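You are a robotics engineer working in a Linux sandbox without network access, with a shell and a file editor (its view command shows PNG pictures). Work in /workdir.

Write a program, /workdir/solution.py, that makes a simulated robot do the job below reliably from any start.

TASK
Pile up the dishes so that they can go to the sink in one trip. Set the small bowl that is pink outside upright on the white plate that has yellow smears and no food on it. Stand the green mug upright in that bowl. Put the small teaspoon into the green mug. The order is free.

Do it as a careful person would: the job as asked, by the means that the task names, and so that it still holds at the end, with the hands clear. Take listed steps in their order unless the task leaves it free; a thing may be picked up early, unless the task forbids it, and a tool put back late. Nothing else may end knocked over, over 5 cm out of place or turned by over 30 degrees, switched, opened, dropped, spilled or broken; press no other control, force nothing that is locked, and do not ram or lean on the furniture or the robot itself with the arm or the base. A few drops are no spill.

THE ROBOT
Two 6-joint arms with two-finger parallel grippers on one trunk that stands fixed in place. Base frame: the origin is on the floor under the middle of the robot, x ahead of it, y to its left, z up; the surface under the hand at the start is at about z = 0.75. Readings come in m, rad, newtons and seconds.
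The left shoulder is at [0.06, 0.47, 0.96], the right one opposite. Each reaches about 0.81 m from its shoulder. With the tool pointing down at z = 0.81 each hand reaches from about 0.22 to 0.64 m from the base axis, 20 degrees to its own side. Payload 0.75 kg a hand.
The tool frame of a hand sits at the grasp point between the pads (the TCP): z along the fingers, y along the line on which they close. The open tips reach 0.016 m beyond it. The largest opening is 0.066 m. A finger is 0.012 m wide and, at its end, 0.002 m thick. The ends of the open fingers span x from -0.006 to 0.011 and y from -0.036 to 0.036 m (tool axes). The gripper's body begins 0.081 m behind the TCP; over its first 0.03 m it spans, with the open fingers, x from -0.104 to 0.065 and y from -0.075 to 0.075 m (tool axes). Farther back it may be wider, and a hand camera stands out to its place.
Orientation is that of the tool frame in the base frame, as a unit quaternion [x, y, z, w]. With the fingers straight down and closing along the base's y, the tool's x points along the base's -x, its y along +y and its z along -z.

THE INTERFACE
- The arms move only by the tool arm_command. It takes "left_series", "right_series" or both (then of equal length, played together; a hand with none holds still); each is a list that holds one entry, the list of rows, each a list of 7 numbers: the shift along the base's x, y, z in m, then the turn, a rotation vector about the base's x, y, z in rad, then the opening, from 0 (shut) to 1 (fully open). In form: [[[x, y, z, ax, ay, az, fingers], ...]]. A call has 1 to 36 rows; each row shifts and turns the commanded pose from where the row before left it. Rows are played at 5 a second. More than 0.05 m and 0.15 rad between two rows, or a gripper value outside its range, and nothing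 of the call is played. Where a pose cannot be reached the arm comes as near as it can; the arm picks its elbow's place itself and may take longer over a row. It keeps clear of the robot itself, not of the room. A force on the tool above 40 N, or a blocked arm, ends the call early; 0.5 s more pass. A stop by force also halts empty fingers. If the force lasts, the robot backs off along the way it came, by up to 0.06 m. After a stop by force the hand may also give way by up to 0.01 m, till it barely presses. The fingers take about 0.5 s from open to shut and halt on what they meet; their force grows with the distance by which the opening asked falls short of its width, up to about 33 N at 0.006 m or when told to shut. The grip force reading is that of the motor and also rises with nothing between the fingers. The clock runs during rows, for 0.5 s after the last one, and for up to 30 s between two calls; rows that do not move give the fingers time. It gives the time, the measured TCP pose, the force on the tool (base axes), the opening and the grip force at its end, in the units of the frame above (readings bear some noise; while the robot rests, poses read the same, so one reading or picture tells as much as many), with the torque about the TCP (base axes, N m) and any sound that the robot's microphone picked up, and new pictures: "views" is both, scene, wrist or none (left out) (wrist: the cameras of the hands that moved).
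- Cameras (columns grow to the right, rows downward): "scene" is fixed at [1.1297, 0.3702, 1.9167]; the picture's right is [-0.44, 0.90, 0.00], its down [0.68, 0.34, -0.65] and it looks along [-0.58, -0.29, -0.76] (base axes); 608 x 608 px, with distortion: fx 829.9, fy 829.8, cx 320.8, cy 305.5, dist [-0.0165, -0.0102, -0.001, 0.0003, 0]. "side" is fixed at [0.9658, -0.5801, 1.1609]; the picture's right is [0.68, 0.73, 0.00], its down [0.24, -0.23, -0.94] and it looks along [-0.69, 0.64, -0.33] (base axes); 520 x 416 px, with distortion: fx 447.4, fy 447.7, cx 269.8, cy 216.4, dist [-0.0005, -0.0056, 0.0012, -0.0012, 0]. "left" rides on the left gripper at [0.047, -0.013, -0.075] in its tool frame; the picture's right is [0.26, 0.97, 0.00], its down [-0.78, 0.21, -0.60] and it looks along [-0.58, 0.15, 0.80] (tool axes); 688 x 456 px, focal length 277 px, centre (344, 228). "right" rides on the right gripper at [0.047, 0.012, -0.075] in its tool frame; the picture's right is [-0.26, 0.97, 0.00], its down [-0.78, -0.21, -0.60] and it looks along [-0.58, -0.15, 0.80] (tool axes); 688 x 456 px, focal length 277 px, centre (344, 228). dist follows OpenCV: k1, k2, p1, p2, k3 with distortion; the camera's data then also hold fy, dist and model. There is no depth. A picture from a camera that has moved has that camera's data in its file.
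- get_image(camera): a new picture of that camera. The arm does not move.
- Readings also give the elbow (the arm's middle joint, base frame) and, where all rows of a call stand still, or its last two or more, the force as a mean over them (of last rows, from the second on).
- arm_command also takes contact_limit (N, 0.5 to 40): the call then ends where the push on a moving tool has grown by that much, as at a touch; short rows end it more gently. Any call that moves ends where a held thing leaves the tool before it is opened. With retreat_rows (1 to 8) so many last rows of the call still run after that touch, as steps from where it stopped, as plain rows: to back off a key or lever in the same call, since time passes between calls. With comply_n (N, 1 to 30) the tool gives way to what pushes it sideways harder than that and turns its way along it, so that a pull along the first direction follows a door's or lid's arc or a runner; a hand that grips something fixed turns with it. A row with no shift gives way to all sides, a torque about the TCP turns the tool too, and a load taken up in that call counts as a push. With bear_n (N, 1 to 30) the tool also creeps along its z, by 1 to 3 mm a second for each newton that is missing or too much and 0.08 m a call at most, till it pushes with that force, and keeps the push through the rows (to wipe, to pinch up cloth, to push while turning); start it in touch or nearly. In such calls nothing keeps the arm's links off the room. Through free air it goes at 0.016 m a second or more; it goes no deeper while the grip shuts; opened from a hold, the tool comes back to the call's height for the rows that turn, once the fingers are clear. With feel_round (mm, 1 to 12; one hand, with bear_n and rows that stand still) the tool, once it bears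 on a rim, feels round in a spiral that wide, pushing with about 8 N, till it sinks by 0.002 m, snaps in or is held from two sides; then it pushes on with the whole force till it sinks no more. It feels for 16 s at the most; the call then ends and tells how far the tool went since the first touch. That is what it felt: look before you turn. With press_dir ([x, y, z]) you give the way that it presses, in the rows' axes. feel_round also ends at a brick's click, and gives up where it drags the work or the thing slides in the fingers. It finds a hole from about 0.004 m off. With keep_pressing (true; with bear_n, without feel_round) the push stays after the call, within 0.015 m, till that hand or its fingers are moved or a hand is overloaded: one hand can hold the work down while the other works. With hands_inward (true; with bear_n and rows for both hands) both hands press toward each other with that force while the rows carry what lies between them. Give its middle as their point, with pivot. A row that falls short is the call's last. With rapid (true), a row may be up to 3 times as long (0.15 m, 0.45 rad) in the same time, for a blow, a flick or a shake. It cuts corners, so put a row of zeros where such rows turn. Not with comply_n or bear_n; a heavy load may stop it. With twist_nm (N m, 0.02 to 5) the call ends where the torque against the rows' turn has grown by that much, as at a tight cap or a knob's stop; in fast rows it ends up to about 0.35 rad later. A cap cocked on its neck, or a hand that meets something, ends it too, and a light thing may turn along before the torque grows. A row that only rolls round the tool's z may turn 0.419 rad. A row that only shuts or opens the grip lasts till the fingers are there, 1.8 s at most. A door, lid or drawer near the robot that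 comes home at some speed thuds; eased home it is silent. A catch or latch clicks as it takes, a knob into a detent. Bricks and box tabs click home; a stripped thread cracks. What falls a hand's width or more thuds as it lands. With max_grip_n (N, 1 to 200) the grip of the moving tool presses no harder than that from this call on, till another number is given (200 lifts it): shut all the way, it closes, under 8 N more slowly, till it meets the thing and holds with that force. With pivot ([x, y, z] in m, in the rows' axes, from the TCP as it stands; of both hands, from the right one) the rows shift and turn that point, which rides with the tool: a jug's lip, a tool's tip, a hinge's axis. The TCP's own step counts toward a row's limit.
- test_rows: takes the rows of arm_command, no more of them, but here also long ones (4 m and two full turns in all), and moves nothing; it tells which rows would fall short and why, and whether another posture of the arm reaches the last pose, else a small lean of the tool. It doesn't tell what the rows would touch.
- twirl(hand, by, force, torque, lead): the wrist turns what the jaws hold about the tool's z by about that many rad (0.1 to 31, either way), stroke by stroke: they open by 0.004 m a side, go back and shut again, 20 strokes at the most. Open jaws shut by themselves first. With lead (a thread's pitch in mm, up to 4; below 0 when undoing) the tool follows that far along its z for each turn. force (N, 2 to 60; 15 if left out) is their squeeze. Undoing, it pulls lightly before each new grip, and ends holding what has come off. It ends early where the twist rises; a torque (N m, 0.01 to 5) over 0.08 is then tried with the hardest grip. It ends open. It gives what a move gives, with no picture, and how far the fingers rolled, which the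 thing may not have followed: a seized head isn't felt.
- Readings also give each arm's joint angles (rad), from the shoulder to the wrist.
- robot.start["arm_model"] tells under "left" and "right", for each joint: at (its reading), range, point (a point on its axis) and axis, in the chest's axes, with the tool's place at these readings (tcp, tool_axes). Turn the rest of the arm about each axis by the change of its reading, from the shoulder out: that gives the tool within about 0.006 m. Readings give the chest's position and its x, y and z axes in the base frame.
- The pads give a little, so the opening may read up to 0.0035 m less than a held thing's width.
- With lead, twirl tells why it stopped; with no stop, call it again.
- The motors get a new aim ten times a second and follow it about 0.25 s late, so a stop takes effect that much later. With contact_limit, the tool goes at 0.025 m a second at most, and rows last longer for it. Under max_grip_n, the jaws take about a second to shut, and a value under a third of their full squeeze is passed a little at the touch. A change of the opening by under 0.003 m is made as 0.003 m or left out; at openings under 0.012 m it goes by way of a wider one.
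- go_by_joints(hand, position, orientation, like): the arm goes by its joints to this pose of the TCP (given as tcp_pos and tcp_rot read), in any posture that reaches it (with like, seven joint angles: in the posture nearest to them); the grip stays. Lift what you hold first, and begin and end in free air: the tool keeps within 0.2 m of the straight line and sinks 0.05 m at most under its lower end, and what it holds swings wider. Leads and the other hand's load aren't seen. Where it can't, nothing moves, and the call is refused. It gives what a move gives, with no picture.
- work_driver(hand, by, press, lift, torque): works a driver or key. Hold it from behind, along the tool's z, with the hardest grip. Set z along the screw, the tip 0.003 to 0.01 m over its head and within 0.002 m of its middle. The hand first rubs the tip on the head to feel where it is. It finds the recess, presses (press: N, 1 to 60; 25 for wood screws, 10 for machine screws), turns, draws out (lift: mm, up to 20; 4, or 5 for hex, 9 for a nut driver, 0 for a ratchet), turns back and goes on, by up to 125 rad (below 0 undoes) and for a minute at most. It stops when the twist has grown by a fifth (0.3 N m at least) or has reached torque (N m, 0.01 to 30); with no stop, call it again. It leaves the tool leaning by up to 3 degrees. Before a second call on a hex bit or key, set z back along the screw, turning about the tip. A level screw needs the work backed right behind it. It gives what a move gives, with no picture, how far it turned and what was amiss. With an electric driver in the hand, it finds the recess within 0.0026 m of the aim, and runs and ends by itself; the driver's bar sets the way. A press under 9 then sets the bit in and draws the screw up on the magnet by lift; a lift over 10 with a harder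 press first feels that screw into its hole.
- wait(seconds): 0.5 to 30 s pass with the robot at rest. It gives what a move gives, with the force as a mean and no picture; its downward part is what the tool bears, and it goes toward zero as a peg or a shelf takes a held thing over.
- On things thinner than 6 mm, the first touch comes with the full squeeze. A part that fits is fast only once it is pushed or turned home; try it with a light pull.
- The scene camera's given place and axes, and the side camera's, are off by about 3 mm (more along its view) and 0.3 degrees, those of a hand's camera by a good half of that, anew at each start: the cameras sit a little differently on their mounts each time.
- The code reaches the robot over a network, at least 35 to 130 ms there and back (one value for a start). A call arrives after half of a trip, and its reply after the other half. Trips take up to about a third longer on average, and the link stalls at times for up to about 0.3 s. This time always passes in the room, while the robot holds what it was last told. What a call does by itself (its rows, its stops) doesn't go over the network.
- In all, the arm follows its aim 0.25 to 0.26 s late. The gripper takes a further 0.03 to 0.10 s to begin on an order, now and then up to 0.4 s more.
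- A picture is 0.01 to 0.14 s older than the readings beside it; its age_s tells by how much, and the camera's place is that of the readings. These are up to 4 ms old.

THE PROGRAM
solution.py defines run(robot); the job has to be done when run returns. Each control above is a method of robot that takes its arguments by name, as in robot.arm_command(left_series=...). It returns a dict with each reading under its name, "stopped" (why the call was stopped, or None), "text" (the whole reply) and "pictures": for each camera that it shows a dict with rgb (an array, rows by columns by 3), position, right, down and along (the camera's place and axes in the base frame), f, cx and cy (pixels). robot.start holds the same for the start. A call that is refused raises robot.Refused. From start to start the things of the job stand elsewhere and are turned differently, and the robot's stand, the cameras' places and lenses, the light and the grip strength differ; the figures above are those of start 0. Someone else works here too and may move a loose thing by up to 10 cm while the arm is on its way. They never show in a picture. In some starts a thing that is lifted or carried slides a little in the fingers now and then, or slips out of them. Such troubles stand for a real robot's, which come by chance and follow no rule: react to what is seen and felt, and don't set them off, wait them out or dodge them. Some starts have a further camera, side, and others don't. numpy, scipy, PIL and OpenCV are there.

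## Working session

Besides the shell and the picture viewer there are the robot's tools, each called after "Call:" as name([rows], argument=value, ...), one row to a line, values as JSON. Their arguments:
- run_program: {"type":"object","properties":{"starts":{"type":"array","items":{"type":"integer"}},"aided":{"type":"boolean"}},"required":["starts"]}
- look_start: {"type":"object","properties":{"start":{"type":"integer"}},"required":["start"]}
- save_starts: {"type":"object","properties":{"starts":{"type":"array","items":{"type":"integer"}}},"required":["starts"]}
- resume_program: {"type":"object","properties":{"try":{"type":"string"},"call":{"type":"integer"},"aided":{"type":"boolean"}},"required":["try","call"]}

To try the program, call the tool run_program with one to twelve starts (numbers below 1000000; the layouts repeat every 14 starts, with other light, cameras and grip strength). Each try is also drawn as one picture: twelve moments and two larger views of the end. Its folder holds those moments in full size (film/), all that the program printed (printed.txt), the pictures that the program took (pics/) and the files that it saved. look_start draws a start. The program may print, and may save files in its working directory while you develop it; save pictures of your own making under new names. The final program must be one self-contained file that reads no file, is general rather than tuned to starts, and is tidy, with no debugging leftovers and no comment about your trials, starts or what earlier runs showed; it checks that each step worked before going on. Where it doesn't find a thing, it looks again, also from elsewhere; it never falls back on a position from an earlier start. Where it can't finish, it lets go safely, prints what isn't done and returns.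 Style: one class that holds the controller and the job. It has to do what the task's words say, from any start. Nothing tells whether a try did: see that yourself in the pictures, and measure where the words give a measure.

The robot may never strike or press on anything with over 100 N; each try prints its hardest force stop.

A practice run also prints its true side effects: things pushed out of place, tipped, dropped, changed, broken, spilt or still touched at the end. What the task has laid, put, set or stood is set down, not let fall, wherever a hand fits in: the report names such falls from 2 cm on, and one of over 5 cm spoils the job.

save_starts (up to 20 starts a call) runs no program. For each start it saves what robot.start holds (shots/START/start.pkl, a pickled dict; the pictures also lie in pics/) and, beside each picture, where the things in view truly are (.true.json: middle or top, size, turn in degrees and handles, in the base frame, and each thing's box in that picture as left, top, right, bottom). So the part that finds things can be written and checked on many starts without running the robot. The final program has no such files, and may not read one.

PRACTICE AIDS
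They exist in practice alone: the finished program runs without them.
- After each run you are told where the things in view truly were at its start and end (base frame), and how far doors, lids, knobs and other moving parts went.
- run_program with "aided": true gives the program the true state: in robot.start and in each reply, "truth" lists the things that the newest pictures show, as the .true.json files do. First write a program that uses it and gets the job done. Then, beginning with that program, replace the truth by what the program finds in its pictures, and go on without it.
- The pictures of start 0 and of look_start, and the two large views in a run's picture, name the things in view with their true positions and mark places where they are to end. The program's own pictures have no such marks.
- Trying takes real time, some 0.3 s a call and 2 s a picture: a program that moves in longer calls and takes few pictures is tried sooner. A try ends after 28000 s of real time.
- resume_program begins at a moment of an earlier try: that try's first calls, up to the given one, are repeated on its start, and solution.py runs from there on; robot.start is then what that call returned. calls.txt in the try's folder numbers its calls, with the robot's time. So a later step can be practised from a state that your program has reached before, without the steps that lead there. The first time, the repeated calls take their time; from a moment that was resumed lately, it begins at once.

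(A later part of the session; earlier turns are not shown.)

```bash
cd /workdir && wc -l src/*.py && cat src/d_job.py
```

```text
  125 src/a_head.py
  511 src/b_vision.py
  212 src/c_arms.py
  741 src/d_job.py
   31 src/y_exp.py
  117 src/z_dev.py
 1737 total


# ------------------------------------------------------------------- the job

class DishPiler:
    """Sees the dishes, moves the arms and does the job.

    A step that does not go as expected raises RuntimeError; the hand then lets
    go safely and the job goes on from a fresh look at the table.
    """

    def __init__(self, robot):
        self.robot = robot
        self.joints, self.gap = {}, {}
        self.take_readings(robot.start)
        self.sliding = {hand: np.zeros(6) for hand in HANDS}
        self.beyond = {hand: lead(self.joints[hand], self.sliding[hand]) for hand in HANDS}
        self.opening = {hand: 1.0 for hand in HANDS}
        # Where each tool truly is beside its reading, how sure that is, and in which posture it was found.
        self.error = {hand: np.r_[-0.006 * UP, 0.0, 0.0, 0.0] for hand in HANDS}
        self.doubt = {hand: np.diag(np.square([0.008] * 3 + [0.04] * 3)) for hand in HANDS}
        self.checked_at = dict(self.joints)
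        self.checks = {hand: [(self.joints[hand], self.error[hand], self.doubt[hand])] for hand in HANDS}
        self.casts = {}
        self.things = {}
        self.backdrop, self.clutter = None, OWN_BODY
        self.handle_votes = np.zeros(72)
        self.held, self.tried = None, []
        self.spoon_put = False
        self.spoon_found, self.false_spoons = None, []
        self.vain_searches, self.reseatings = 0, 0

    # ---- motion

    def take_readings(self, reply):
        for hand, side in zip(HANDS, (-1, 1)):
            self.joints[hand] = np.array(reply[hand + '_joint angles'])[[0, 1, 3, 4, 5, 6]] * (side, 1, 1, side, 1, side)
            self.gap[hand] = reply[hand + '_finger_gap']

    def tool(self, hand):
        return nudged(forward(hand, self.joints[hand]), self.error[hand])

    def solve(self, hand, tools):
        return inverse(hand, nudged(tools, -self.error[hand]))

    def send(self, hand, moves, openings=None):
        """Play rows. False if they were cut short by a force."""
        rows = np.c_[moves, np.full(len(moves), self.opening[hand]) if openings is None else openings]
        for part in np.array_split(rows, (len(rows) + 35) // 36):
            reply = self.robot.arm_command(**{hand + '_series': [part.tolist()]})
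            self.take_readings(reply)
            if reply['stopped']:
                self.beyond[hand] = np.zeros(6)
                if 'force' in reply['stopped']:
                    return False
                raise RuntimeError(f'the {hand} arm was stopped: {reply["stopped"]}')
        return True

    def set_gap(self, hand, gap, sink=0.0):
        """Open or shut the fingers gently, while the tool sinks by the given depth."""
        self.opening[hand] = gap / FULL_GAP
        for depth in (sink, sink / 2, 0.0):
            moves = np.outer((0.5, 0.5, 0.0, 0.0, 0.0), np.r_[-depth * UP, 0.0, 0.0, 0.0])
            openings = np.linspace(min(self.gap[hand] / FULL_GAP, 1.0), self.opening[hand], 5)[[1, 2, 3, 4, 4]]
            if self.send(hand, moves, openings):
                return
        raise RuntimeError(f'the {hand} fingers are held up')

    def follow(self, hand, path, speed):
        """Go along a joint path, with the aim ahead of the joints by their sag and friction."""
        path = np.vstack([self.joints[hand], path])
        heavy = self.held and self.held.name in ROUND and stretch(path[0]) > 0 and path[:, 1].min() < path[0, 1] - 0.005
        legs = stair(hand, path) if heavy else [path]
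        for _ in range(6):
            path = np.concatenate([paced(hand, leg, speed) for leg in legs])
            sliding = [self.sliding[hand]]
            for step in np.diff(path, axis=0):
                sliding.append(np.clip(sliding[-1] + step / 0.002, -1, 1))
            beyond = np.vstack([self.beyond[hand], lead(path, np.array(sliding))[1:]])
            self.sliding[hand], self.beyond[hand] = sliding[-1], beyond[-1]
            aims = forward(hand, path + beyond)
            moves = np.c_[np.diff(aims[:, :3, 3], axis=0), turn_between(aims[:-1], aims[1:])]
            pieces = np.maximum(np.linalg.norm(moves[:, :3], axis=1) / 0.048,
                                np.linalg.norm(moves[:, 3:], axis=1) / 0.145).astype(int) + 1
            if self.send(hand, np.repeat(moves / pieces[:, None], pieces, axis=0)):
                return
            # Only in a stretched arm can such a force be mere friction.
            if self.joints[hand][2] > STRETCHED_ELBOW:
                break
            reached = np.linalg.norm(path[:-1] - self.joints[hand], axis=1).argmin()
            legs = stair(hand, np.vstack([self.joints[hand], path[reached + 1:]]))
        raise RuntimeError(f'the {hand} arm is held up')

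    def settle(self, hand, goal, tolerance=0.003):
        tolerance += 0.003 * stretch(self.joints[hand])
        for _ in range(3):
            tool = self.tool(hand)
            if max(np.linalg.norm(goal[:3, 3] - tool[:3, 3]), 0.12 * np.linalg.norm(turn_between(tool, goal))) < tolerance:
                return
            errors = self.solve(hand, goal) - self.joints[hand]
            self.follow(hand, self.joints[hand] + errors * (np.abs(errors) > 0.002), 0.015)

    def smooth(self, path):
        return strain(path).max() < MOST_STRAIN and np.abs(np.diff(path, axis=0)).max() < 0.6

    def glide(self, hand, goal, speed=0.015, tolerance=0.003):
        """Move the tool along a straight line."""
        path = self.solve(hand, straight(self.tool(hand), goal))
        if not self.smooth(path):
            raise RuntimeError(f'the {hand} arm cannot go straight there')
        self.follow(hand, path, speed)
        self.settle(hand, goal, tolerance)

    def travel(self, hand, goal):
        """Swing to a posture, raised by the shoulder over all that stands on the table."""
        path = np.linspace(self.joints[hand], goal, 40)
        points = np.r_[BODY, FINGERS]
        obstacles = np.r_[self.obstacles()[1:], TABLE_TOP]
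        if self.held:
            points = np.r_[points, placed(self.held.pose, underside(self.held.name))]
        else:
            obstacles[-1, 3] += 0.1
        tools = forward(hand, path)
        far = (np.linalg.norm(tools[:, :3, 3] - tools[[0, -1], None, :3, 3], axis=-1).max(1) > 0.05).any()
        lifted = path.copy()
        for _ in range(4 * far):
            tools = nudged(forward(hand, lifted), self.error[hand])
            rises = ramped(rise_over(placed(tools, points), obstacles, 0.04), tools[:, :3, 3])
            lifted[:, 1] -= rises / np.maximum(np.linalg.norm((tools[:, :3, 3] - SHOULDER[hand])[:, :2], axis=1), 0.3)
        self.follow(hand, np.vstack([lifted, goal]), 0.02 if self.held else 0.04)

    def swing(self, hand, goal):
        """Travel to a tool pose, going by the check of the hand that was made in the most similar posture."""
        joints = self.solve(hand, goal)
        self.checked_at[hand], self.error[hand], self.doubt[hand] = min(
            self.checks[hand][1:] or self.checks[hand], key=lambda check: np.linalg.norm((check[0] - joints) * (1, 1, 1, 1, 1, 0.2)))
        joints = self.solve(hand, goal)
        if strain(joints) > MOST_STRAIN:
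            raise RuntimeError(f'the {hand} arm does not reach that far')
        self.travel(hand, joints)

    def park(self, hand):
        if np.abs(self.joints[hand] - PARKED).max() > 0.1:
            self.travel(hand, PARKED)

    def land(self, hand, expected, beyond):
        """Lower the tool in short steps till it is borne, or is `beyond` the height at which it should be.
        The push that builds up is taken off again. Gives how far above that height the tool ends."""
        heights = [self.tool(hand)[2, 3]]
        while heights[-1] > expected - beyond:
            self.follow(hand, self.solve(hand, shifted(self.tool(hand), -0.004 * UP)), 0.01)
            heights.append(self.tool(hand)[2, 3])
            steps = 2 if heights[-1] < expected + 0.007 else 4
            if len(heights) > steps and (sunk := heights[-1 - steps] - heights[-1]) < 0.0015 * steps:
                self.send(hand, np.r_[(0.004 * steps - sunk) * UP, 0.0, 0.0, 0.0][None])
                break
        return heights[-1] - expected

    # ---- seeing

    def snap(self, camera):
        view = make_view(self.robot.get_image(camera=camera)['pictures'][camera], self.casts.get(camera), camera in HANDS)
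        self.casts[camera] = view.cast
        if camera in HANDS:
            view.mount = np.linalg.inv(forward(camera, self.joints[camera])) @ view.camera
            view.camera = self.tool(camera) @ view.mount
        return view

    def standing(self):
        """The round things that are not in the hand, uppermost first."""
        return {name: self.things[name] for name in ('mug', 'bowl', 'plate')
                if name in self.things and not (self.held and self.held.name == name)}

    def stacked(self, name):
        """Whether a thing is too near the middle of its support to be beside it."""
        support = self.standing().get(SUPPORT.get(name))
        return support is not None and name in self.things and apart(self.things[name], support) < 0.085

    def uncovered(self, view, name):
        """A view without what stands or is held in front of a round thing."""
        order = ['mug', 'bowl', 'plate']
        if name == 'mug' and self.stacked(name):
            view = within_bowl(view, self.things['bowl'])
        if self.held and self.held.name in order:
            order.insert(0, order.pop(order.index(self.held.name)))
        return behind(view, {other: self.things[other] for other in order[:order.index(name)] if other in self.things})

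    def freedom(self, name, spread):
        """Spreads of a standing thing's pose; a mug in the bowl may lean."""
        if name == 'mug' and self.stacked(name):
            return np.array([0.002, 0.002, 0.001, 0.04, 0.04, 1e-5])
        return np.array([spread, spread, 1e-5, 1e-5, 1e-5, 1e-5])

    def relocate(self, view, name, area, least):
        """Search an area for a round thing and note its place; False if it does not show there."""
        view = self.uncovered(view, name)
        found = [frame for frame, score in find_round(view, name, area) if score > least]
        if name == 'plate' and not self.stacked('bowl'):
            found = [frame for frame in found for yellow, food in [plate_marks(view, frame)] if yellow > 0.02 and food < 0.1]
        if not found:
            return False
        known = self.things.get(name, found[0])
        self.things[name] = found[0] @ pose(rotation=about('z', yaw_of(known) - yaw_of(found[0])))
        if name == 'mug' and apart(known, found[0]) > (0.08 if self.stacked(name) else 0.01):
            self.handle_votes[:] = 0.0
        return True

    def seated_mug(self, *views):
        """How the mug leans in the bowl, where it can only rock about its middle,
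        and whether the views clearly favour that over the pose noted so far."""
        noted = self.things['mug']
        seat = pose(self.things['bowl'][:3, 3] + ROUND['bowl'].floor * UP, about('z', yaw_of(noted))) @ MUG_SEAT
        middle = pose(ROUND['mug'].height / 2 * UP)
        views = [self.uncovered(view, 'mug') for view in views]

        def score(frames, slack):
            return sum(2 * evidence(view, 'mug', frames, slack) if view.on_hand else evidence(view, 'mug', frames, slack // 2)
                       for view in views)

        found = best_pose(score, lambda x: nudged(seat @ middle, x) @ np.linalg.inv(middle), (0.002, 0.002, 0.001, 0.2, 0.2, 1e-5))
        return found, score(found, 4) > max(score(noted, 4) + 0.1, 0.45)

    def rest_on_support(self, view, name):
        """Slide a thing along the line of sight to the height of what it stands on, and fit it there."""
        if name == 'mug' and self.stacked(name):
            self.things[name] = self.seated_mug(view)[0]
        else:
            frame = self.things[name]
            height = TABLE + ROUND['plate'].floor * self.stacked(name)
            sight = view.camera[:3, 3] - frame[:3, 3]
            self.things[name] = shifted(frame, sight * (height - frame[2, 3]) / sight[2])
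        self.things[name] = refined(self.uncovered(view, name), name, self.things[name], self.freedom(name, 0.01))[0]

    def note_handle(self, view):
        """Turn the mug's frame toward where the views so far show its handle."""
        votes = self.handle_votes + handle_evidence(view, self.things['mug'])
        best = sum(np.roll(votes, step) for step in (-1, 0, 0, 1)).argmax()
        self.handle_votes = np.roll(votes, -best)
        self.things['mug'] = self.things['mug'] @ pose(rotation=about('z', circle(72)[best]))

    def note_spoon(self, view, area, least=0.5):
        """Note the most spoon-like thing in an area that has not turned out to be something else."""
        for frame, score in find_spoons(behind(view, self.standing(), 4), area):
            if score > least and all(np.abs(frame - false).max() > 0.15 or apart(frame, false) > 0.01 for false in self.false_spoons):
                self.things['spoon'] = self.spoon_found = frame
                return True
        return False

    def survey(self):
        """Find everything on the table with both arms out of the way."""
        for hand in HANDS:
            self.park(hand)
        view = self.snap('scene')
        for name in ('mug', 'bowl', 'plate'):
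            known = self.things.get(name)
            if known is not None and self.relocate(view, name, around(known, 0.04), 0.15):
                continue
            if not self.relocate(view, name, WORK_AREA, 0.2):
                self.things.pop(name, None)
        for name in reversed(self.standing()):
            self.rest_on_support(view, name)
        if 'mug' in self.things:
            self.note_handle(view)

        clutter, free = find_clutter(behind(view, self.standing(), 4))
        self.backdrop, self.clutter = view, np.r_[OWN_BODY, clutter]
        known = self.things.pop('spoon', None)
        if not self.note_spoon(free, SPOON_AREA) and known is not None and not self.spoon_put:
            self.note_spoon(free, around(known, 0.07), 0.2)

    def look(self, hand):
        """Fit the hand's true pose, what it holds and what stands around to the scene
        picture and the hand's own. Gives, for each camera, the round things it bears out."""
        scene, wrist = self.snap('scene'), self.snap(hand)
        read, mount = forward(hand, self.joints[hand]), wrist.mount
        moved = np.abs(self.joints[hand] - self.checked_at[hand]).max()
        doubt = self.doubt[hand] + np.diag(np.square([min(0.001 + 0.006 * moved, 0.006)] * 3
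                                                     + [min(0.01 + 0.03 * moved, 0.035)] * 3))
        error, held = self.error[hand], self.held if self.held and self.held.name in ROUND else None
< truncated lines 288-460 >
...nd(self.cheapest('relay', name, spots, 3.0 + costs + self.onward_costs(name, spots, goals)))
        best = min(options, key=lambda option: option.cost)
        if best.cost == np.inf:
            self.false_spoons += [self.spoon_found] * (name == 'spoon')
            raise RuntimeError(f'no hand can bring the {name} to the {SUPPORT[name]}')
        return best

    # ---- handling

    def approach(self, name, aside):
        """Bring open fingers just above a thing, following the thing if it has been moved."""
        for _ in range(4):
            plan, planned = self.plan(name, aside), self.things[name]
            hand = plan.hand
            self.park(HANDS[hand == 'left'])
            if name == 'spoon' and plan.way == 'direct':
                # Shut fingers will hide the mug, so the hand is checked against it now.
                self.opening[hand] = 1.0
                tool = shifted(plan.goal @ plan.hold, 0.13 * UP)
                camera_up = tool @ pose(rotation=about('z', np.pi * (tool[2, 0] < 0)))
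                self.swing(hand, camera_up if strain(self.solve(hand, camera_up)) < 1.2 else tool)
                self.look(hand)
            skew = np.linalg.norm(turn_between(plan.hold, plan.take))
            self.opening[hand] = max(OPEN_GAP[name], 0.03 / np.cos(skew)) / FULL_GAP
            self.swing(hand, shifted(standing_off(planned @ plan.take), 0.015 * UP))
            for _ in range(4):
                self.sight(hand, name)
                if apart(self.things[name], planned) > 0.03 or np.linalg.norm(turn_between(self.things[name], planned)) > 0.3:
                    break
                above, tool = raised(self.things[name] @ plan.take, HOVER[name]), self.tool(hand)
                if np.linalg.norm((above - tool)[:3, 3]) < 0.012 and np.linalg.norm(turn_between(above, tool)) < 0.1:
                    return plan
                self.glide(hand, above, tolerance=0.005)
        raise RuntimeError(f'the {name} does not stay in its place')

    def sight(self, hand, name, height_known=False):
        """Make sure of a thing's place, as the hand's own camera sees it."""
        if name == 'spoon':
            view = behind(self.snap(hand), self.standing(), 4)
            spreads = (0.014, 0.012, 0.002 if height_known else 0.006, 0.06, 0.05, 0.07)
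            spoon = fitted_spoon(view, levelled(self.things[name]), spreads)
            if spoon is not None:
                self.things[name] = spoon
                return
            self.false_spoons.append(self.spoon_found)
        elif name in self.look(hand).anywhere:
            return
        raise RuntimeError(f'the {name} is not where it was')

    def reach(self, name, plan):
        """Bring the open fingers round a thing. For the spoon they feel for the table."""
        hand = plan.hand
        for _ in range(3):
            grasp = self.things[name] @ plan.take
            self.glide(hand, raised(grasp, 0.018 if name == 'spoon' else 0.04), tolerance=0.004)
            if name == 'spoon':
                self.land(hand, grasp[2, 3], 0.02)
                lowest = placed(self.tool(hand), TIPS * (1, self.gap[hand], 1))[:, 2].min()
                self.error[hand] = self.error[hand] + np.r_[(TABLE - lowest) * UP, 0.0, 0.0, 0.0]
            else:
                self.glide(hand, grasp, 0.01)
            self.sight(hand, name, height_known=True)
            tool = self.tool(hand)
            miss = (self.things[name] @ plan.take - tool)[:3, 3]
            if np.linalg.norm(miss) < 0.012 and abs(miss @ tool[:3, 1]) < 0.007:
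                return
            self.glide(hand, raised(tool, HOVER[name]), tolerance=0.02)
            if np.linalg.norm(miss) > 0.04:
                break
        raise RuntimeError(f'the fingers do not get round the {name}')

    def pick(self, name, plan):
        hand = plan.hand
        # For the flat spoon the fingertips have to stay on the table as they shut.
        self.set_gap(hand, 0.0, (name == 'spoon') * (0.003 + abs(self.tool(hand)[2, 1]) * self.gap[hand] / 2))
        if not HOLDING_GAP < self.gap[hand] < WIDEST_HOLD[name]:
            raise RuntimeError(f'the fingers did not shut on the {name} as they should')
        # The pads centre and align the thing; within their plane it stays as it lay.
        tool = self.tool(hand)
        off = np.linalg.inv(tool) @ self.things[name] @ plan.take
        off = nudged(np.eye(4), np.r_[off[:3, 3], turn_between(np.eye(4), off)] * (1, 0, 1, 0, 1, 0))
        origin = self.things[name] @ plan.take @ np.linalg.inv(plan.hold)
        if name in ROUND and self.joints[hand][2] < LIFTING_ELBOW and not self.stacked(name):
            # A dish that is too far out to be lifted is first slid nearer.
            inward = 0.04 * unit((SHOULDER[hand] - tool[:3, 3]) * (1, 1, 0))
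            self.glide(hand, shifted(tool, inward), 0.03, 0.02)
            origin = shifted(origin, inward)
        self.held = SimpleNamespace(hand=hand, name=name, pose=off @ np.linalg.inv(plan.hold),
                                    overlap=overlap(name, plan.hold), origin=origin)
        self.glide(hand, shifted(self.tool(hand), 0.025 * UP), 0.01, 0.01)
        self.check_hold()

    def check_hold(self):
        """Look at the held thing, which may have slid in the fingers."""
        held = self.held
        if self.gap[held.hand] < HOLDING_GAP:
            raise RuntimeError(f'the {held.name} has slipped out of the fingers')
        seen = self.look(held.hand)
        tool = self.tool(held.hand)
        frame = tool @ held.pose
        if held.name == 'spoon' and hangs(frame) and clearance(placed(frame, SPOON[-1:]), self.obstacles()) > 0.005:
            if (swung := swung_spoon(seen.scene, self.backdrop, tool, frame)) is not None:
                held.pose = np.linalg.inv(tool) @ swung
        self.things[held.name] = tool @ held.pose
        return seen

    def held_badly(self):
        """Whether a dish has slid down to the fingertips."""
        held = self.held
        return held.name in ROUND and overlap(held.name, np.linalg.inv(held.pose)) < min(held.overlap - 0.008, 0.014)

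    def carry(self, goals, height):
        """Bring the held thing to a height above the best of these poses, and give that pose's index."""
        hand, name, hold = self.held.hand, self.held.name, np.linalg.inv(self.held.pose)
        costs, joints = self.hold_costs(hand, name, goals, hold[None], 1.15)
        costs = costs[:, 0] + 0.3 * np.square(joints[:, 0] - self.joints[hand])[:, 3:].sum(1)
        for best in [index for index in np.argsort(costs) if costs[index] < np.inf]:
            above = shifted(goals[best], height * UP)
            if hangs(above) or hangs(self.things[name]):
                self.swing(hand, above @ hold)
            elif (path := self.route(hand, name, hold, self.things[name], above)) is not None:
                self.follow(hand, path, 0.02)
            else:
                continue
            self.settle(hand, above @ hold)
            return best
        raise RuntimeError(f'the {name} cannot be carried to its place')

    def deliver(self, spot=None):
        """Carry the held thing to its support, or else to a spot on the table, and set it down."""
        hand, name = self.held.hand, self.held.name
        support = SUPPORT[name] if spot is None else None

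        def goals():
            return resting_poses(name, self.things[support]) if support else spot[None]

        hover = ROUND[support].height - ROUND[support].floor + 0.025 if support else 0.025
        best = self.carry(goals(), hover + 0.04 * (support == 'mug'))
        for _ in range(4):
            seen = self.check_hold()
            if support and support not in seen.anywhere:
                raise RuntimeError(f'the {support} is not where it was')
            goal = goals()[best]
            if apart(self.things[name], goal) > 0.02 or np.linalg.norm(turn_between(self.things[name], goal)) > 0.25:
                best = self.carry(goals(), hover)
            elif apart(self.things[name], goal) > 0.006 or self.things[name][2, 3] > goal[2, 3] + hover + 0.02:
                self.glide(hand, shifted(goal, hover * UP) @ np.linalg.inv(self.held.pose))
            else:
                break
        else:
            raise RuntimeError(f'the {name} does not come to rest above its place')
        self.glide(hand, shifted(goal, 0.022 * UP) @ np.linalg.inv(self.held.pose), 0.012)
        self.check_hold()
        if apart(goals()[best], goal) > 0.015:
            raise RuntimeError(f'the {support} has moved')
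        goal = goals()[best] @ np.linalg.inv(self.held.pose)
        self.glide(hand, shifted(goal, 0.01 * UP), 0.008)
        # A push through the spoon would rock the mug, so the spoon is let go just short of the floor.
        if self.land(hand, goal[2, 3] + 0.007 * (support == 'mug'), 0.0) > 0.015:
            raise RuntimeError(f'the {name} does not go down into its place')
        self.let_go(hand)
        self.spoon_put |= support == 'mug'

    def let_go(self, hand):
        if self.held:
            self.things[self.held.name] = self.tool(hand) @ self.held.pose
        self.held = None
        self.set_gap(hand, min(max(self.gap[hand] + 0.023, 0.03), FULL_GAP))
        self.glide(hand, raised(self.tool(hand), 0.05), 0.012, 0.02)

    def put_back(self, hand):
        self.glide(hand, shifted(self.tool(hand), 0.03 * UP), tolerance=0.02)
        self.check_hold()
        self.deliver(self.held.origin)

    def put_down(self, hand):
        tool = self.tool(hand)
        self.land(hand, tool[2, 3] + TABLE - placed(tool @ self.held.pose, underside(self.held.name))[:, 2].min(), 0.0)
        self.let_go(hand)

    def back_off(self):
        """After a trouble: put what is still held back, or else straight down, and draw the hand away."""
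        for hand in HANDS:
            if np.abs(self.joints[hand] - PARKED).max() < 0.1:
                continue
            for remedy in (self.put_back, self.put_back, self.put_down, self.put_down, self.let_go):
                with suppress(RuntimeError, self.robot.Refused):
                    self.send(hand, np.zeros((2, 6)))
                    (remedy if self.held and self.gap[hand] > HOLDING_GAP else self.let_go)(hand)
                    break

    # ---- the steps

    def vantage(self, target, distance):
        """Look down on a point with the camera of whichever hand gets there best."""
        yaw, tilt, short = grid(circle(24), np.radians([10, 20, 30, 40, 50]), (0.0, 0.18, 0.36)).T
        cameras = target + distance * (UP + short[:, None] * heading(yaw))
        tools = pose(cameras, about('z', yaw) @ about('y', np.pi + tilt)) @ pose(-CAMERA)
        room = clearance(placed(tools, np.r_[BODY, FINGERS]), self.obstacles())
        joints = {hand: self.solve(hand, tools) for hand in HANDS}
        costs = {hand: strain(angles) + 0.3 * stretch(angles) + (tilt - 0.45 - short) ** 2 + short + 9 * (room < 0.04)
                 for hand, angles in joints.items()}
        hand = min(HANDS, key=lambda hand: costs[hand].min())
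        if costs[hand].min() > 1.3:
            return None
        self.park(HANDS[hand == 'left'])
        self.opening[hand] = 1.0
        self.swing(hand, tools[costs[hand].argmin()])
        return self.look(hand)

    def search(self, name):
        """Look for a thing from above, with the hands' cameras."""
        for target in on_level(((0.33, 0.6), (-0.3, 0.31)), 0.2):
            seen = self.vantage(target[:3, 3], 0.32)
            area = around(target, 0.22)
            if seen and (self.note_spoon(seen.wrist, area) if name == 'spoon' else self.relocate(seen.wrist, name, area, 0.3)):
                if name != 'spoon':
                    self.rest_on_support(seen.wrist, name)
                return
        self.false_spoons = []
        self.vain_searches += 1
        raise RuntimeError(f'the {name} was not found')

    def sits(self, name):
        """Whether the bowl or the mug stands upright amid its support."""
        return (self.stacked(name) and apart(self.things[name], self.things[SUPPORT[name]]) < 0.022
                and tilt_of(self.things[name]) < 10 + 2 * self.reseatings)

    def undone(self):
        """The things that are not in their places yet, in the order in which they are to be moved."""
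        self.survey()
        for name in ('plate', 'bowl', 'mug'):
            if name not in self.things:
                self.search(name)
        spoon_in_doubt = self.spoon_put or 'spoon' not in self.things
        for distance, aside in ((0.16, 0.0), (0.15, 0.025), (0.15, -0.025)):
            if self.sits('bowl') and self.stacked('mug') and (spoon_in_doubt or not self.sits('mug')):
                seen = self.vantage(self.things['mug'][:3, 3] + (0.0, aside, ROUND['mug'].height), distance)
                if spoon_in_doubt:
                    spoon = seen and spoon_in_mug(seen.wrist, self.things['mug'])
                    self.spoon_put, spoon_in_doubt = spoon is not None, spoon is None
                    if self.spoon_put:
                        self.things['spoon'] = spoon
        left = [name for name in ('bowl', 'mug') if not self.sits(name)]
        return left + ['spoon'] * bool(left or not self.spoon_put)

    def move(self, name):
        """Bring a thing to its place, or a step nearer to it."""
        aside = name == 'bowl' and self.stacked('mug')
        if aside:
            name = 'mug'
        if name not in self.things:
            self.search(name)
        if name == 'mug' and self.handle_votes[0] < 0.1:
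            self.vantage(self.things[name][:3, 3] + ROUND[name].height * UP, 0.2)
        plan = self.approach(name, aside)
        if name == 'mug' and self.stacked(name):
            self.reseatings += 1
            if self.spoon_put:
                self.things.pop('spoon', None)
        self.tried.append((plan.hand, self.things[name] @ plan.take))
        self.reach(name, plan)
        self.pick(name, plan)
        if self.held_badly() and self.held.origin[2, 3] < TABLE + 0.01:
            self.deliver(self.held.origin)
        else:
            self.deliver(plan.goal if plan.way == 'relay' else None)

    def run(self):
        left = list(SUPPORT)
        for moves_left in range(MOST_MOVES, -1, -1):
            try:
                left = self.undone()
                if not left or not moves_left:
                    break
                self.move(left[0])
            except (RuntimeError, self.robot.Refused) as trouble:
                print('Trouble:', trouble)
                self.back_off()
                if self.vain_searches == 2:
                    break
        for hand in HANDS:
            with suppress(RuntimeError, self.robot.Refused):
                self.park(hand)
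        for name in left:
            print(f'Not done: the {name} was not seen in its place {"on" if name == "bowl" else "in"} the {SUPPORT[name]}.')


def run(robot):
    DishPiler(robot).run()
```

```bash
cd /workdir && sed -n 284,465p src/d_job.py
```

```text
            in_hand = np.diag(np.square([0.003, 0.002, 0.003, 0.08, 0.08, 0.05])) + np.outer(downward, downward)
            slide = searched(lambda x, slack: evidence(wrist, held.name, nudged(np.eye(4), x) @ held.pose, slack, mount),
                             np.zeros(6), in_hand)
            self.things[held.name] = nudged(read, error) @ nudged(np.eye(4), slide) @ held.pose
            background = behind(wrist, {held.name: self.things[held.name]}, 4)

        for name, frame in self.standing().items():
            if name == 'mug' and self.stacked(name) or shows(self.uncovered(scene, name), name, frame):
                continue
            if self.relocate(scene, name, around(frame, 0.13), 0.3):
                self.rest_on_support(scene, name)
        standing = self.standing()

        def agreement(errors, slack):
            cameras = nudged(read, errors) @ mount
            return sum(evidence(background, name, np.broadcast_to(frame, cameras.shape), slack, cameras)
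                       for name, frame in standing.items())

        found = searched(agreement, error, doubt)
        wrist.camera = nudged(read, found) @ mount
        if 'mug' in standing and self.stacked('mug'):
            frame, favoured = self.seated_mug(scene, background)
            if favoured:
                standing['mug'] = self.things['mug'] = frame
        names = list(standing) + ([held.name] if held else [])
        if held:
            self.things[held.name] = nudged(read, found) @ nudged(np.eye(4), slide) @ held.pose

        def sightings():
            views = [(camera, name, self.uncovered(view, name)) for camera, view in (('scene', scene), (hand, wrist)) for name in names]
            return [(camera, name, view) for camera, name, view in views if shows(view, name, self.things[name], slack=4)]

        seen = sightings()

        def state(x):
            tool = nudged(read, error + x[:6])
            frames = {name: nudged(frame, x[6 + 6 * i:12 + 6 * i]) for i, (name, frame) in enumerate(standing.items())}
            if held:
                frames[held.name] = tool @ nudged(np.eye(4), x[-6:]) @ held.pose
            return frames, {'scene': scene.camera, hand: tool @ mount}

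        def drawn(x):
            frames, cameras = state(x)
            return [(view, name, frames[name], cameras[camera]) for camera, name, view in seen]

        priors = [doubt] + [np.diag(self.freedom(name, 0.003) ** 2) for name in standing] + ([in_hand] if held else [])
        x = np.r_[found - error, np.zeros(6 * len(standing)), slide if held else []]
        if seen:
            x, covariance = fit_outlines(drawn, x, np.linalg.inv(block_diag(*priors)), (5, 4, 3, 2, 2))
            frames, cameras = state(x)
            self.things.update(frames)
            if any(camera == hand and name in standing for camera, name, _ in seen):
                self.checks[hand].append((self.joints[hand], error + x[:6], covariance[:6, :6]))
            self.checked_at[hand], self.error[hand], self.doubt[hand] = self.joints[hand], error + x[:6], covariance[:6, :6]
            if held:
                held.pose = nudged(np.eye(4), x[-6:]) @ held.pose
        wrist.camera = self.tool(hand) @ mount
        seen = sightings()
        for _, name, view in seen:
            if name == 'mug' and name in standing:
                self.note_handle(view)
        return SimpleNamespace(hand=hand, scene=scene, wrist=wrist, anywhere={name for _, name, _ in seen},
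                               in_wrist={name for camera, name, _ in seen if camera == hand})

    # ---- planning

    def obstacles(self, *leave_out):
        leave_out += (self.held.name,) if self.held else ()
        return np.concatenate([self.clutter] + [cylinders(name, frame) for name, frame in self.things.items()
                                                if name not in leave_out])

    def turn_costs(self, name, frames):
        """What speaks against the way a thing is turned in its support. The spoon should lean away from
        the mug's handle, so as not to rock the mug, and across the scene picture, so that a swing shows."""
        costs = SIDE_ON_WEIGHT[name] * np.clip(1 - side_on(self.backdrop, frames) / 0.8, 0, 1) ** 2
        if name == 'spoon':
            costs += np.interp(unit(frames[:, :3, 0] * (1, 1, 0)) @ self.things['mug'][:3, 0], (0.15, 0.75), (1.5, 0.0))
        return costs * (frames[:, 2, 3] > TABLE + 0.018)

    def hold_costs(self, hand, name, frames, holds, most=1.0):
        """What it costs to hold a thing at each of these poses in each of these ways; inf where it can't be."""
        tools = frames[:, None] @ holds
        hanging = hangs(frames)[:, None]
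        rise = 0.055 + 0.1 * hanging + 0.035 * (name == 'mug') * (frames[:, 2:3, 3] > TABLE + 0.015)
        stages = np.stack([tools, standing_off(tools), shifted(tools, rise[..., None] * UP)])
        joints = self.solve(hand, stages)
        strains = strain(joints).max(0)
        usable = (strains < most) & (np.ptp(joints, axis=0).max(-1) < 1.0)
        if name == 'spoon':
            usable &= ~hanging | (placed(holds, 0.016 * UP[None])[:, 0, 0] < -0.008)
        else:
            usable &= (joints[0, ..., 2] > LIFTING_ELBOW / most) | (frames[:, 2:3, 3] < TABLE + 0.003)
        costs = np.full(usable.shape, np.inf)
        tools = tools[usable]
        fingers = self.obstacles(name, 'plate') if name == 'bowl' else self.obstacles(name)
        room = np.minimum(clearance(placed(tools, BODY), np.r_[self.obstacles(name), TABLE_TOP]),
                          clearance(placed(tools, FINGERS), fingers) + (0.025 if hanging.any() else 0.008))
        risk = 3 * np.clip((0.04 - room) / 0.028, 0, 1) ** 2 + 1.5 * unseen(self.backdrop, placed(tools, BODY)).any(-1)
        effort = 1.5 * strains ** 2 + 5 * stretch(joints).max(0) ** 2 + self.turn_costs(name, frames)[:, None]
        costs[usable] = np.where(room > 0.012, effort[usable] + risk, np.inf)
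        return costs, joints[0]

    def route(self, hand, name, hold, start, goal):
        """The joint path on which an upright thing is carried over the others to above its goal, or None."""
        swing = (yaw_of(goal @ np.linalg.inv(start)) + np.pi) % (2 * np.pi) - np.pi
        share = np.linspace(0, 1, 30)
        points = np.r_[underside(name), placed(hold, BODY)]
        for angle in (swing, swing - 2 * np.pi * np.sign(swing)):
            frames = pose(start[:3, 3] + share[:, None] * (goal[:3, 3] - start[:3, 3]),
                          about('z', angle * (share - 1) + yaw_of(goal)))
            frames = nudged(frames, np.outer(1 - share, np.r_[0.0, 0.0, 0.0, turn_between(frames[0], start)]))
            rises = rise_over(placed(frames, points), np.r_[self.obstacles(name), TABLE_TOP], 0.022)
            path = self.solve(hand, shifted(frames, ramped(rises, frames[:, :3, 3])[:, None] * UP) @ hold)
            if self.smooth(path):
                return path
        return None

    def repeats(self, hand, tools):
        """How often this hand has already tried grasps like these."""
        return sum(np.exp(-(apart(tools, tried) / 0.04) ** 2 - np.square(turn_between(tools, tried) / 0.5).sum(-1))
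                   for which, tried in self.tried if which == hand)

    def cheapest(self, way, name, goals, onward):
        """The cheapest hand, grasp and goal with which a thing can be carried; `onward` is each goal's own cost."""
        takes, holds, risks = grasps(name)
        options = []
        for hand in HANDS:
            first, start = self.hold_costs(hand, name, self.things[name][None], takes)
            first = first[0] + risks * (1.0 if way == 'direct' else 0.5) + self.repeats(hand, self.things[name] @ takes)
            usable = np.argsort(first)[:min(np.isfinite(first).sum(), 40000 // len(goals))]
            second, end = self.hold_costs(hand, name, goals, holds[usable])
            total = first[usable] + second + onward[:, None] + 0.08 * np.square(end - start[:, usable])[..., 3:].sum(-1)
            for goal, hold in zip(*np.unravel_index(np.argsort(total, axis=None)[:60], total.shape)):
                options.append(SimpleNamespace(way=way, cost=total[goal, hold], hand=hand, goal=goals[goal],
                                               take=takes[usable[hold]], hold=holds[usable[hold]]))
        for option in sorted((option for option in options if option.cost < np.inf), key=lambda option: option.cost):
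            gripped = self.things[name] @ option.take @ np.linalg.inv(option.hold)
            if hangs(option.goal) or self.route(option.hand, name, option.hold, gripped, option.goal) is not None:
                return option
        return SimpleNamespace(cost=np.inf)

    def free_spots(self, name):
        """Poses on the table amid the dishes at which a thing can be left for another grasp, and what each costs."""
        frame, obstacles = self.things[name], self.obstacles(name)
        spots = on_level(((0.32, 0.6), (-0.3, 0.26)), 0.05)
        room = clearance(spots[:, None, :3, 3] - UP, obstacles)
        spots = spots[room >= min(0.095, room.max())]
        spots = (spots[:, None] @ pose(rotation=about('z', circle(12 if name == 'spoon' else 4)))).reshape(-1, 4, 4)
        ways = np.linspace(frame[:3, 3], spots[:, :3, 3], 12, axis=1)
        over_others = np.clip(1 - clearance(ways - UP, obstacles) / 0.05, 0, 2)
        return spots, 3.0 * apart(spots, frame) + over_others + 0.1 * marks_under(self.backdrop, name, frame, spots)

    def onward_costs(self, name, spots, goals):
        """What it would cost to bring a thing from each of these spots to its support."""
        takes, holds, risks = grasps(name)
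        costs = np.full(len(spots), np.inf)
        for hand in HANDS:
            last = self.hold_costs(hand, name, goals, holds)[0].min(0) + risks
            usable = np.argsort(last)[:40]
            costs = np.minimum(costs, (self.hold_costs(hand, name, spots, takes[usable])[0] + last[usable]).min(1))
        return costs

    def plan(self, name, aside=False):
        """Which hand takes a thing how, and where it goes: directly to its support, or first to a free spot."""
        goals = resting_poses(name, self.things[SUPPORT[name]])
        options = [self.cheapest('direct', name, goals, np.full(len(goals), np.inf if aside else 0.0))]
        if options[0].cost > 4.0:
            spots, costs = self.free_spots(name)
            options.append(self.cheapest('relay', name, spots, 3.0 + costs + self.onward_costs(name, spots, goals)))
        best = min(options, key=lambda option: option.cost)
        if best.cost == np.inf:
            self.false_spoons += [self.spoon_found] * (name == 'spoon')
            raise RuntimeError(f'no hand can bring the {name} to the {SUPPORT[name]}')
        return best

    # ---- handling

    def approach(self, name, aside):
        """Bring open fingers just above a thing, following the thing if it has been moved."""
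        for _ in range(4):
            plan, planned = self.plan(name, aside), self.things[name]
            hand = plan.hand
```

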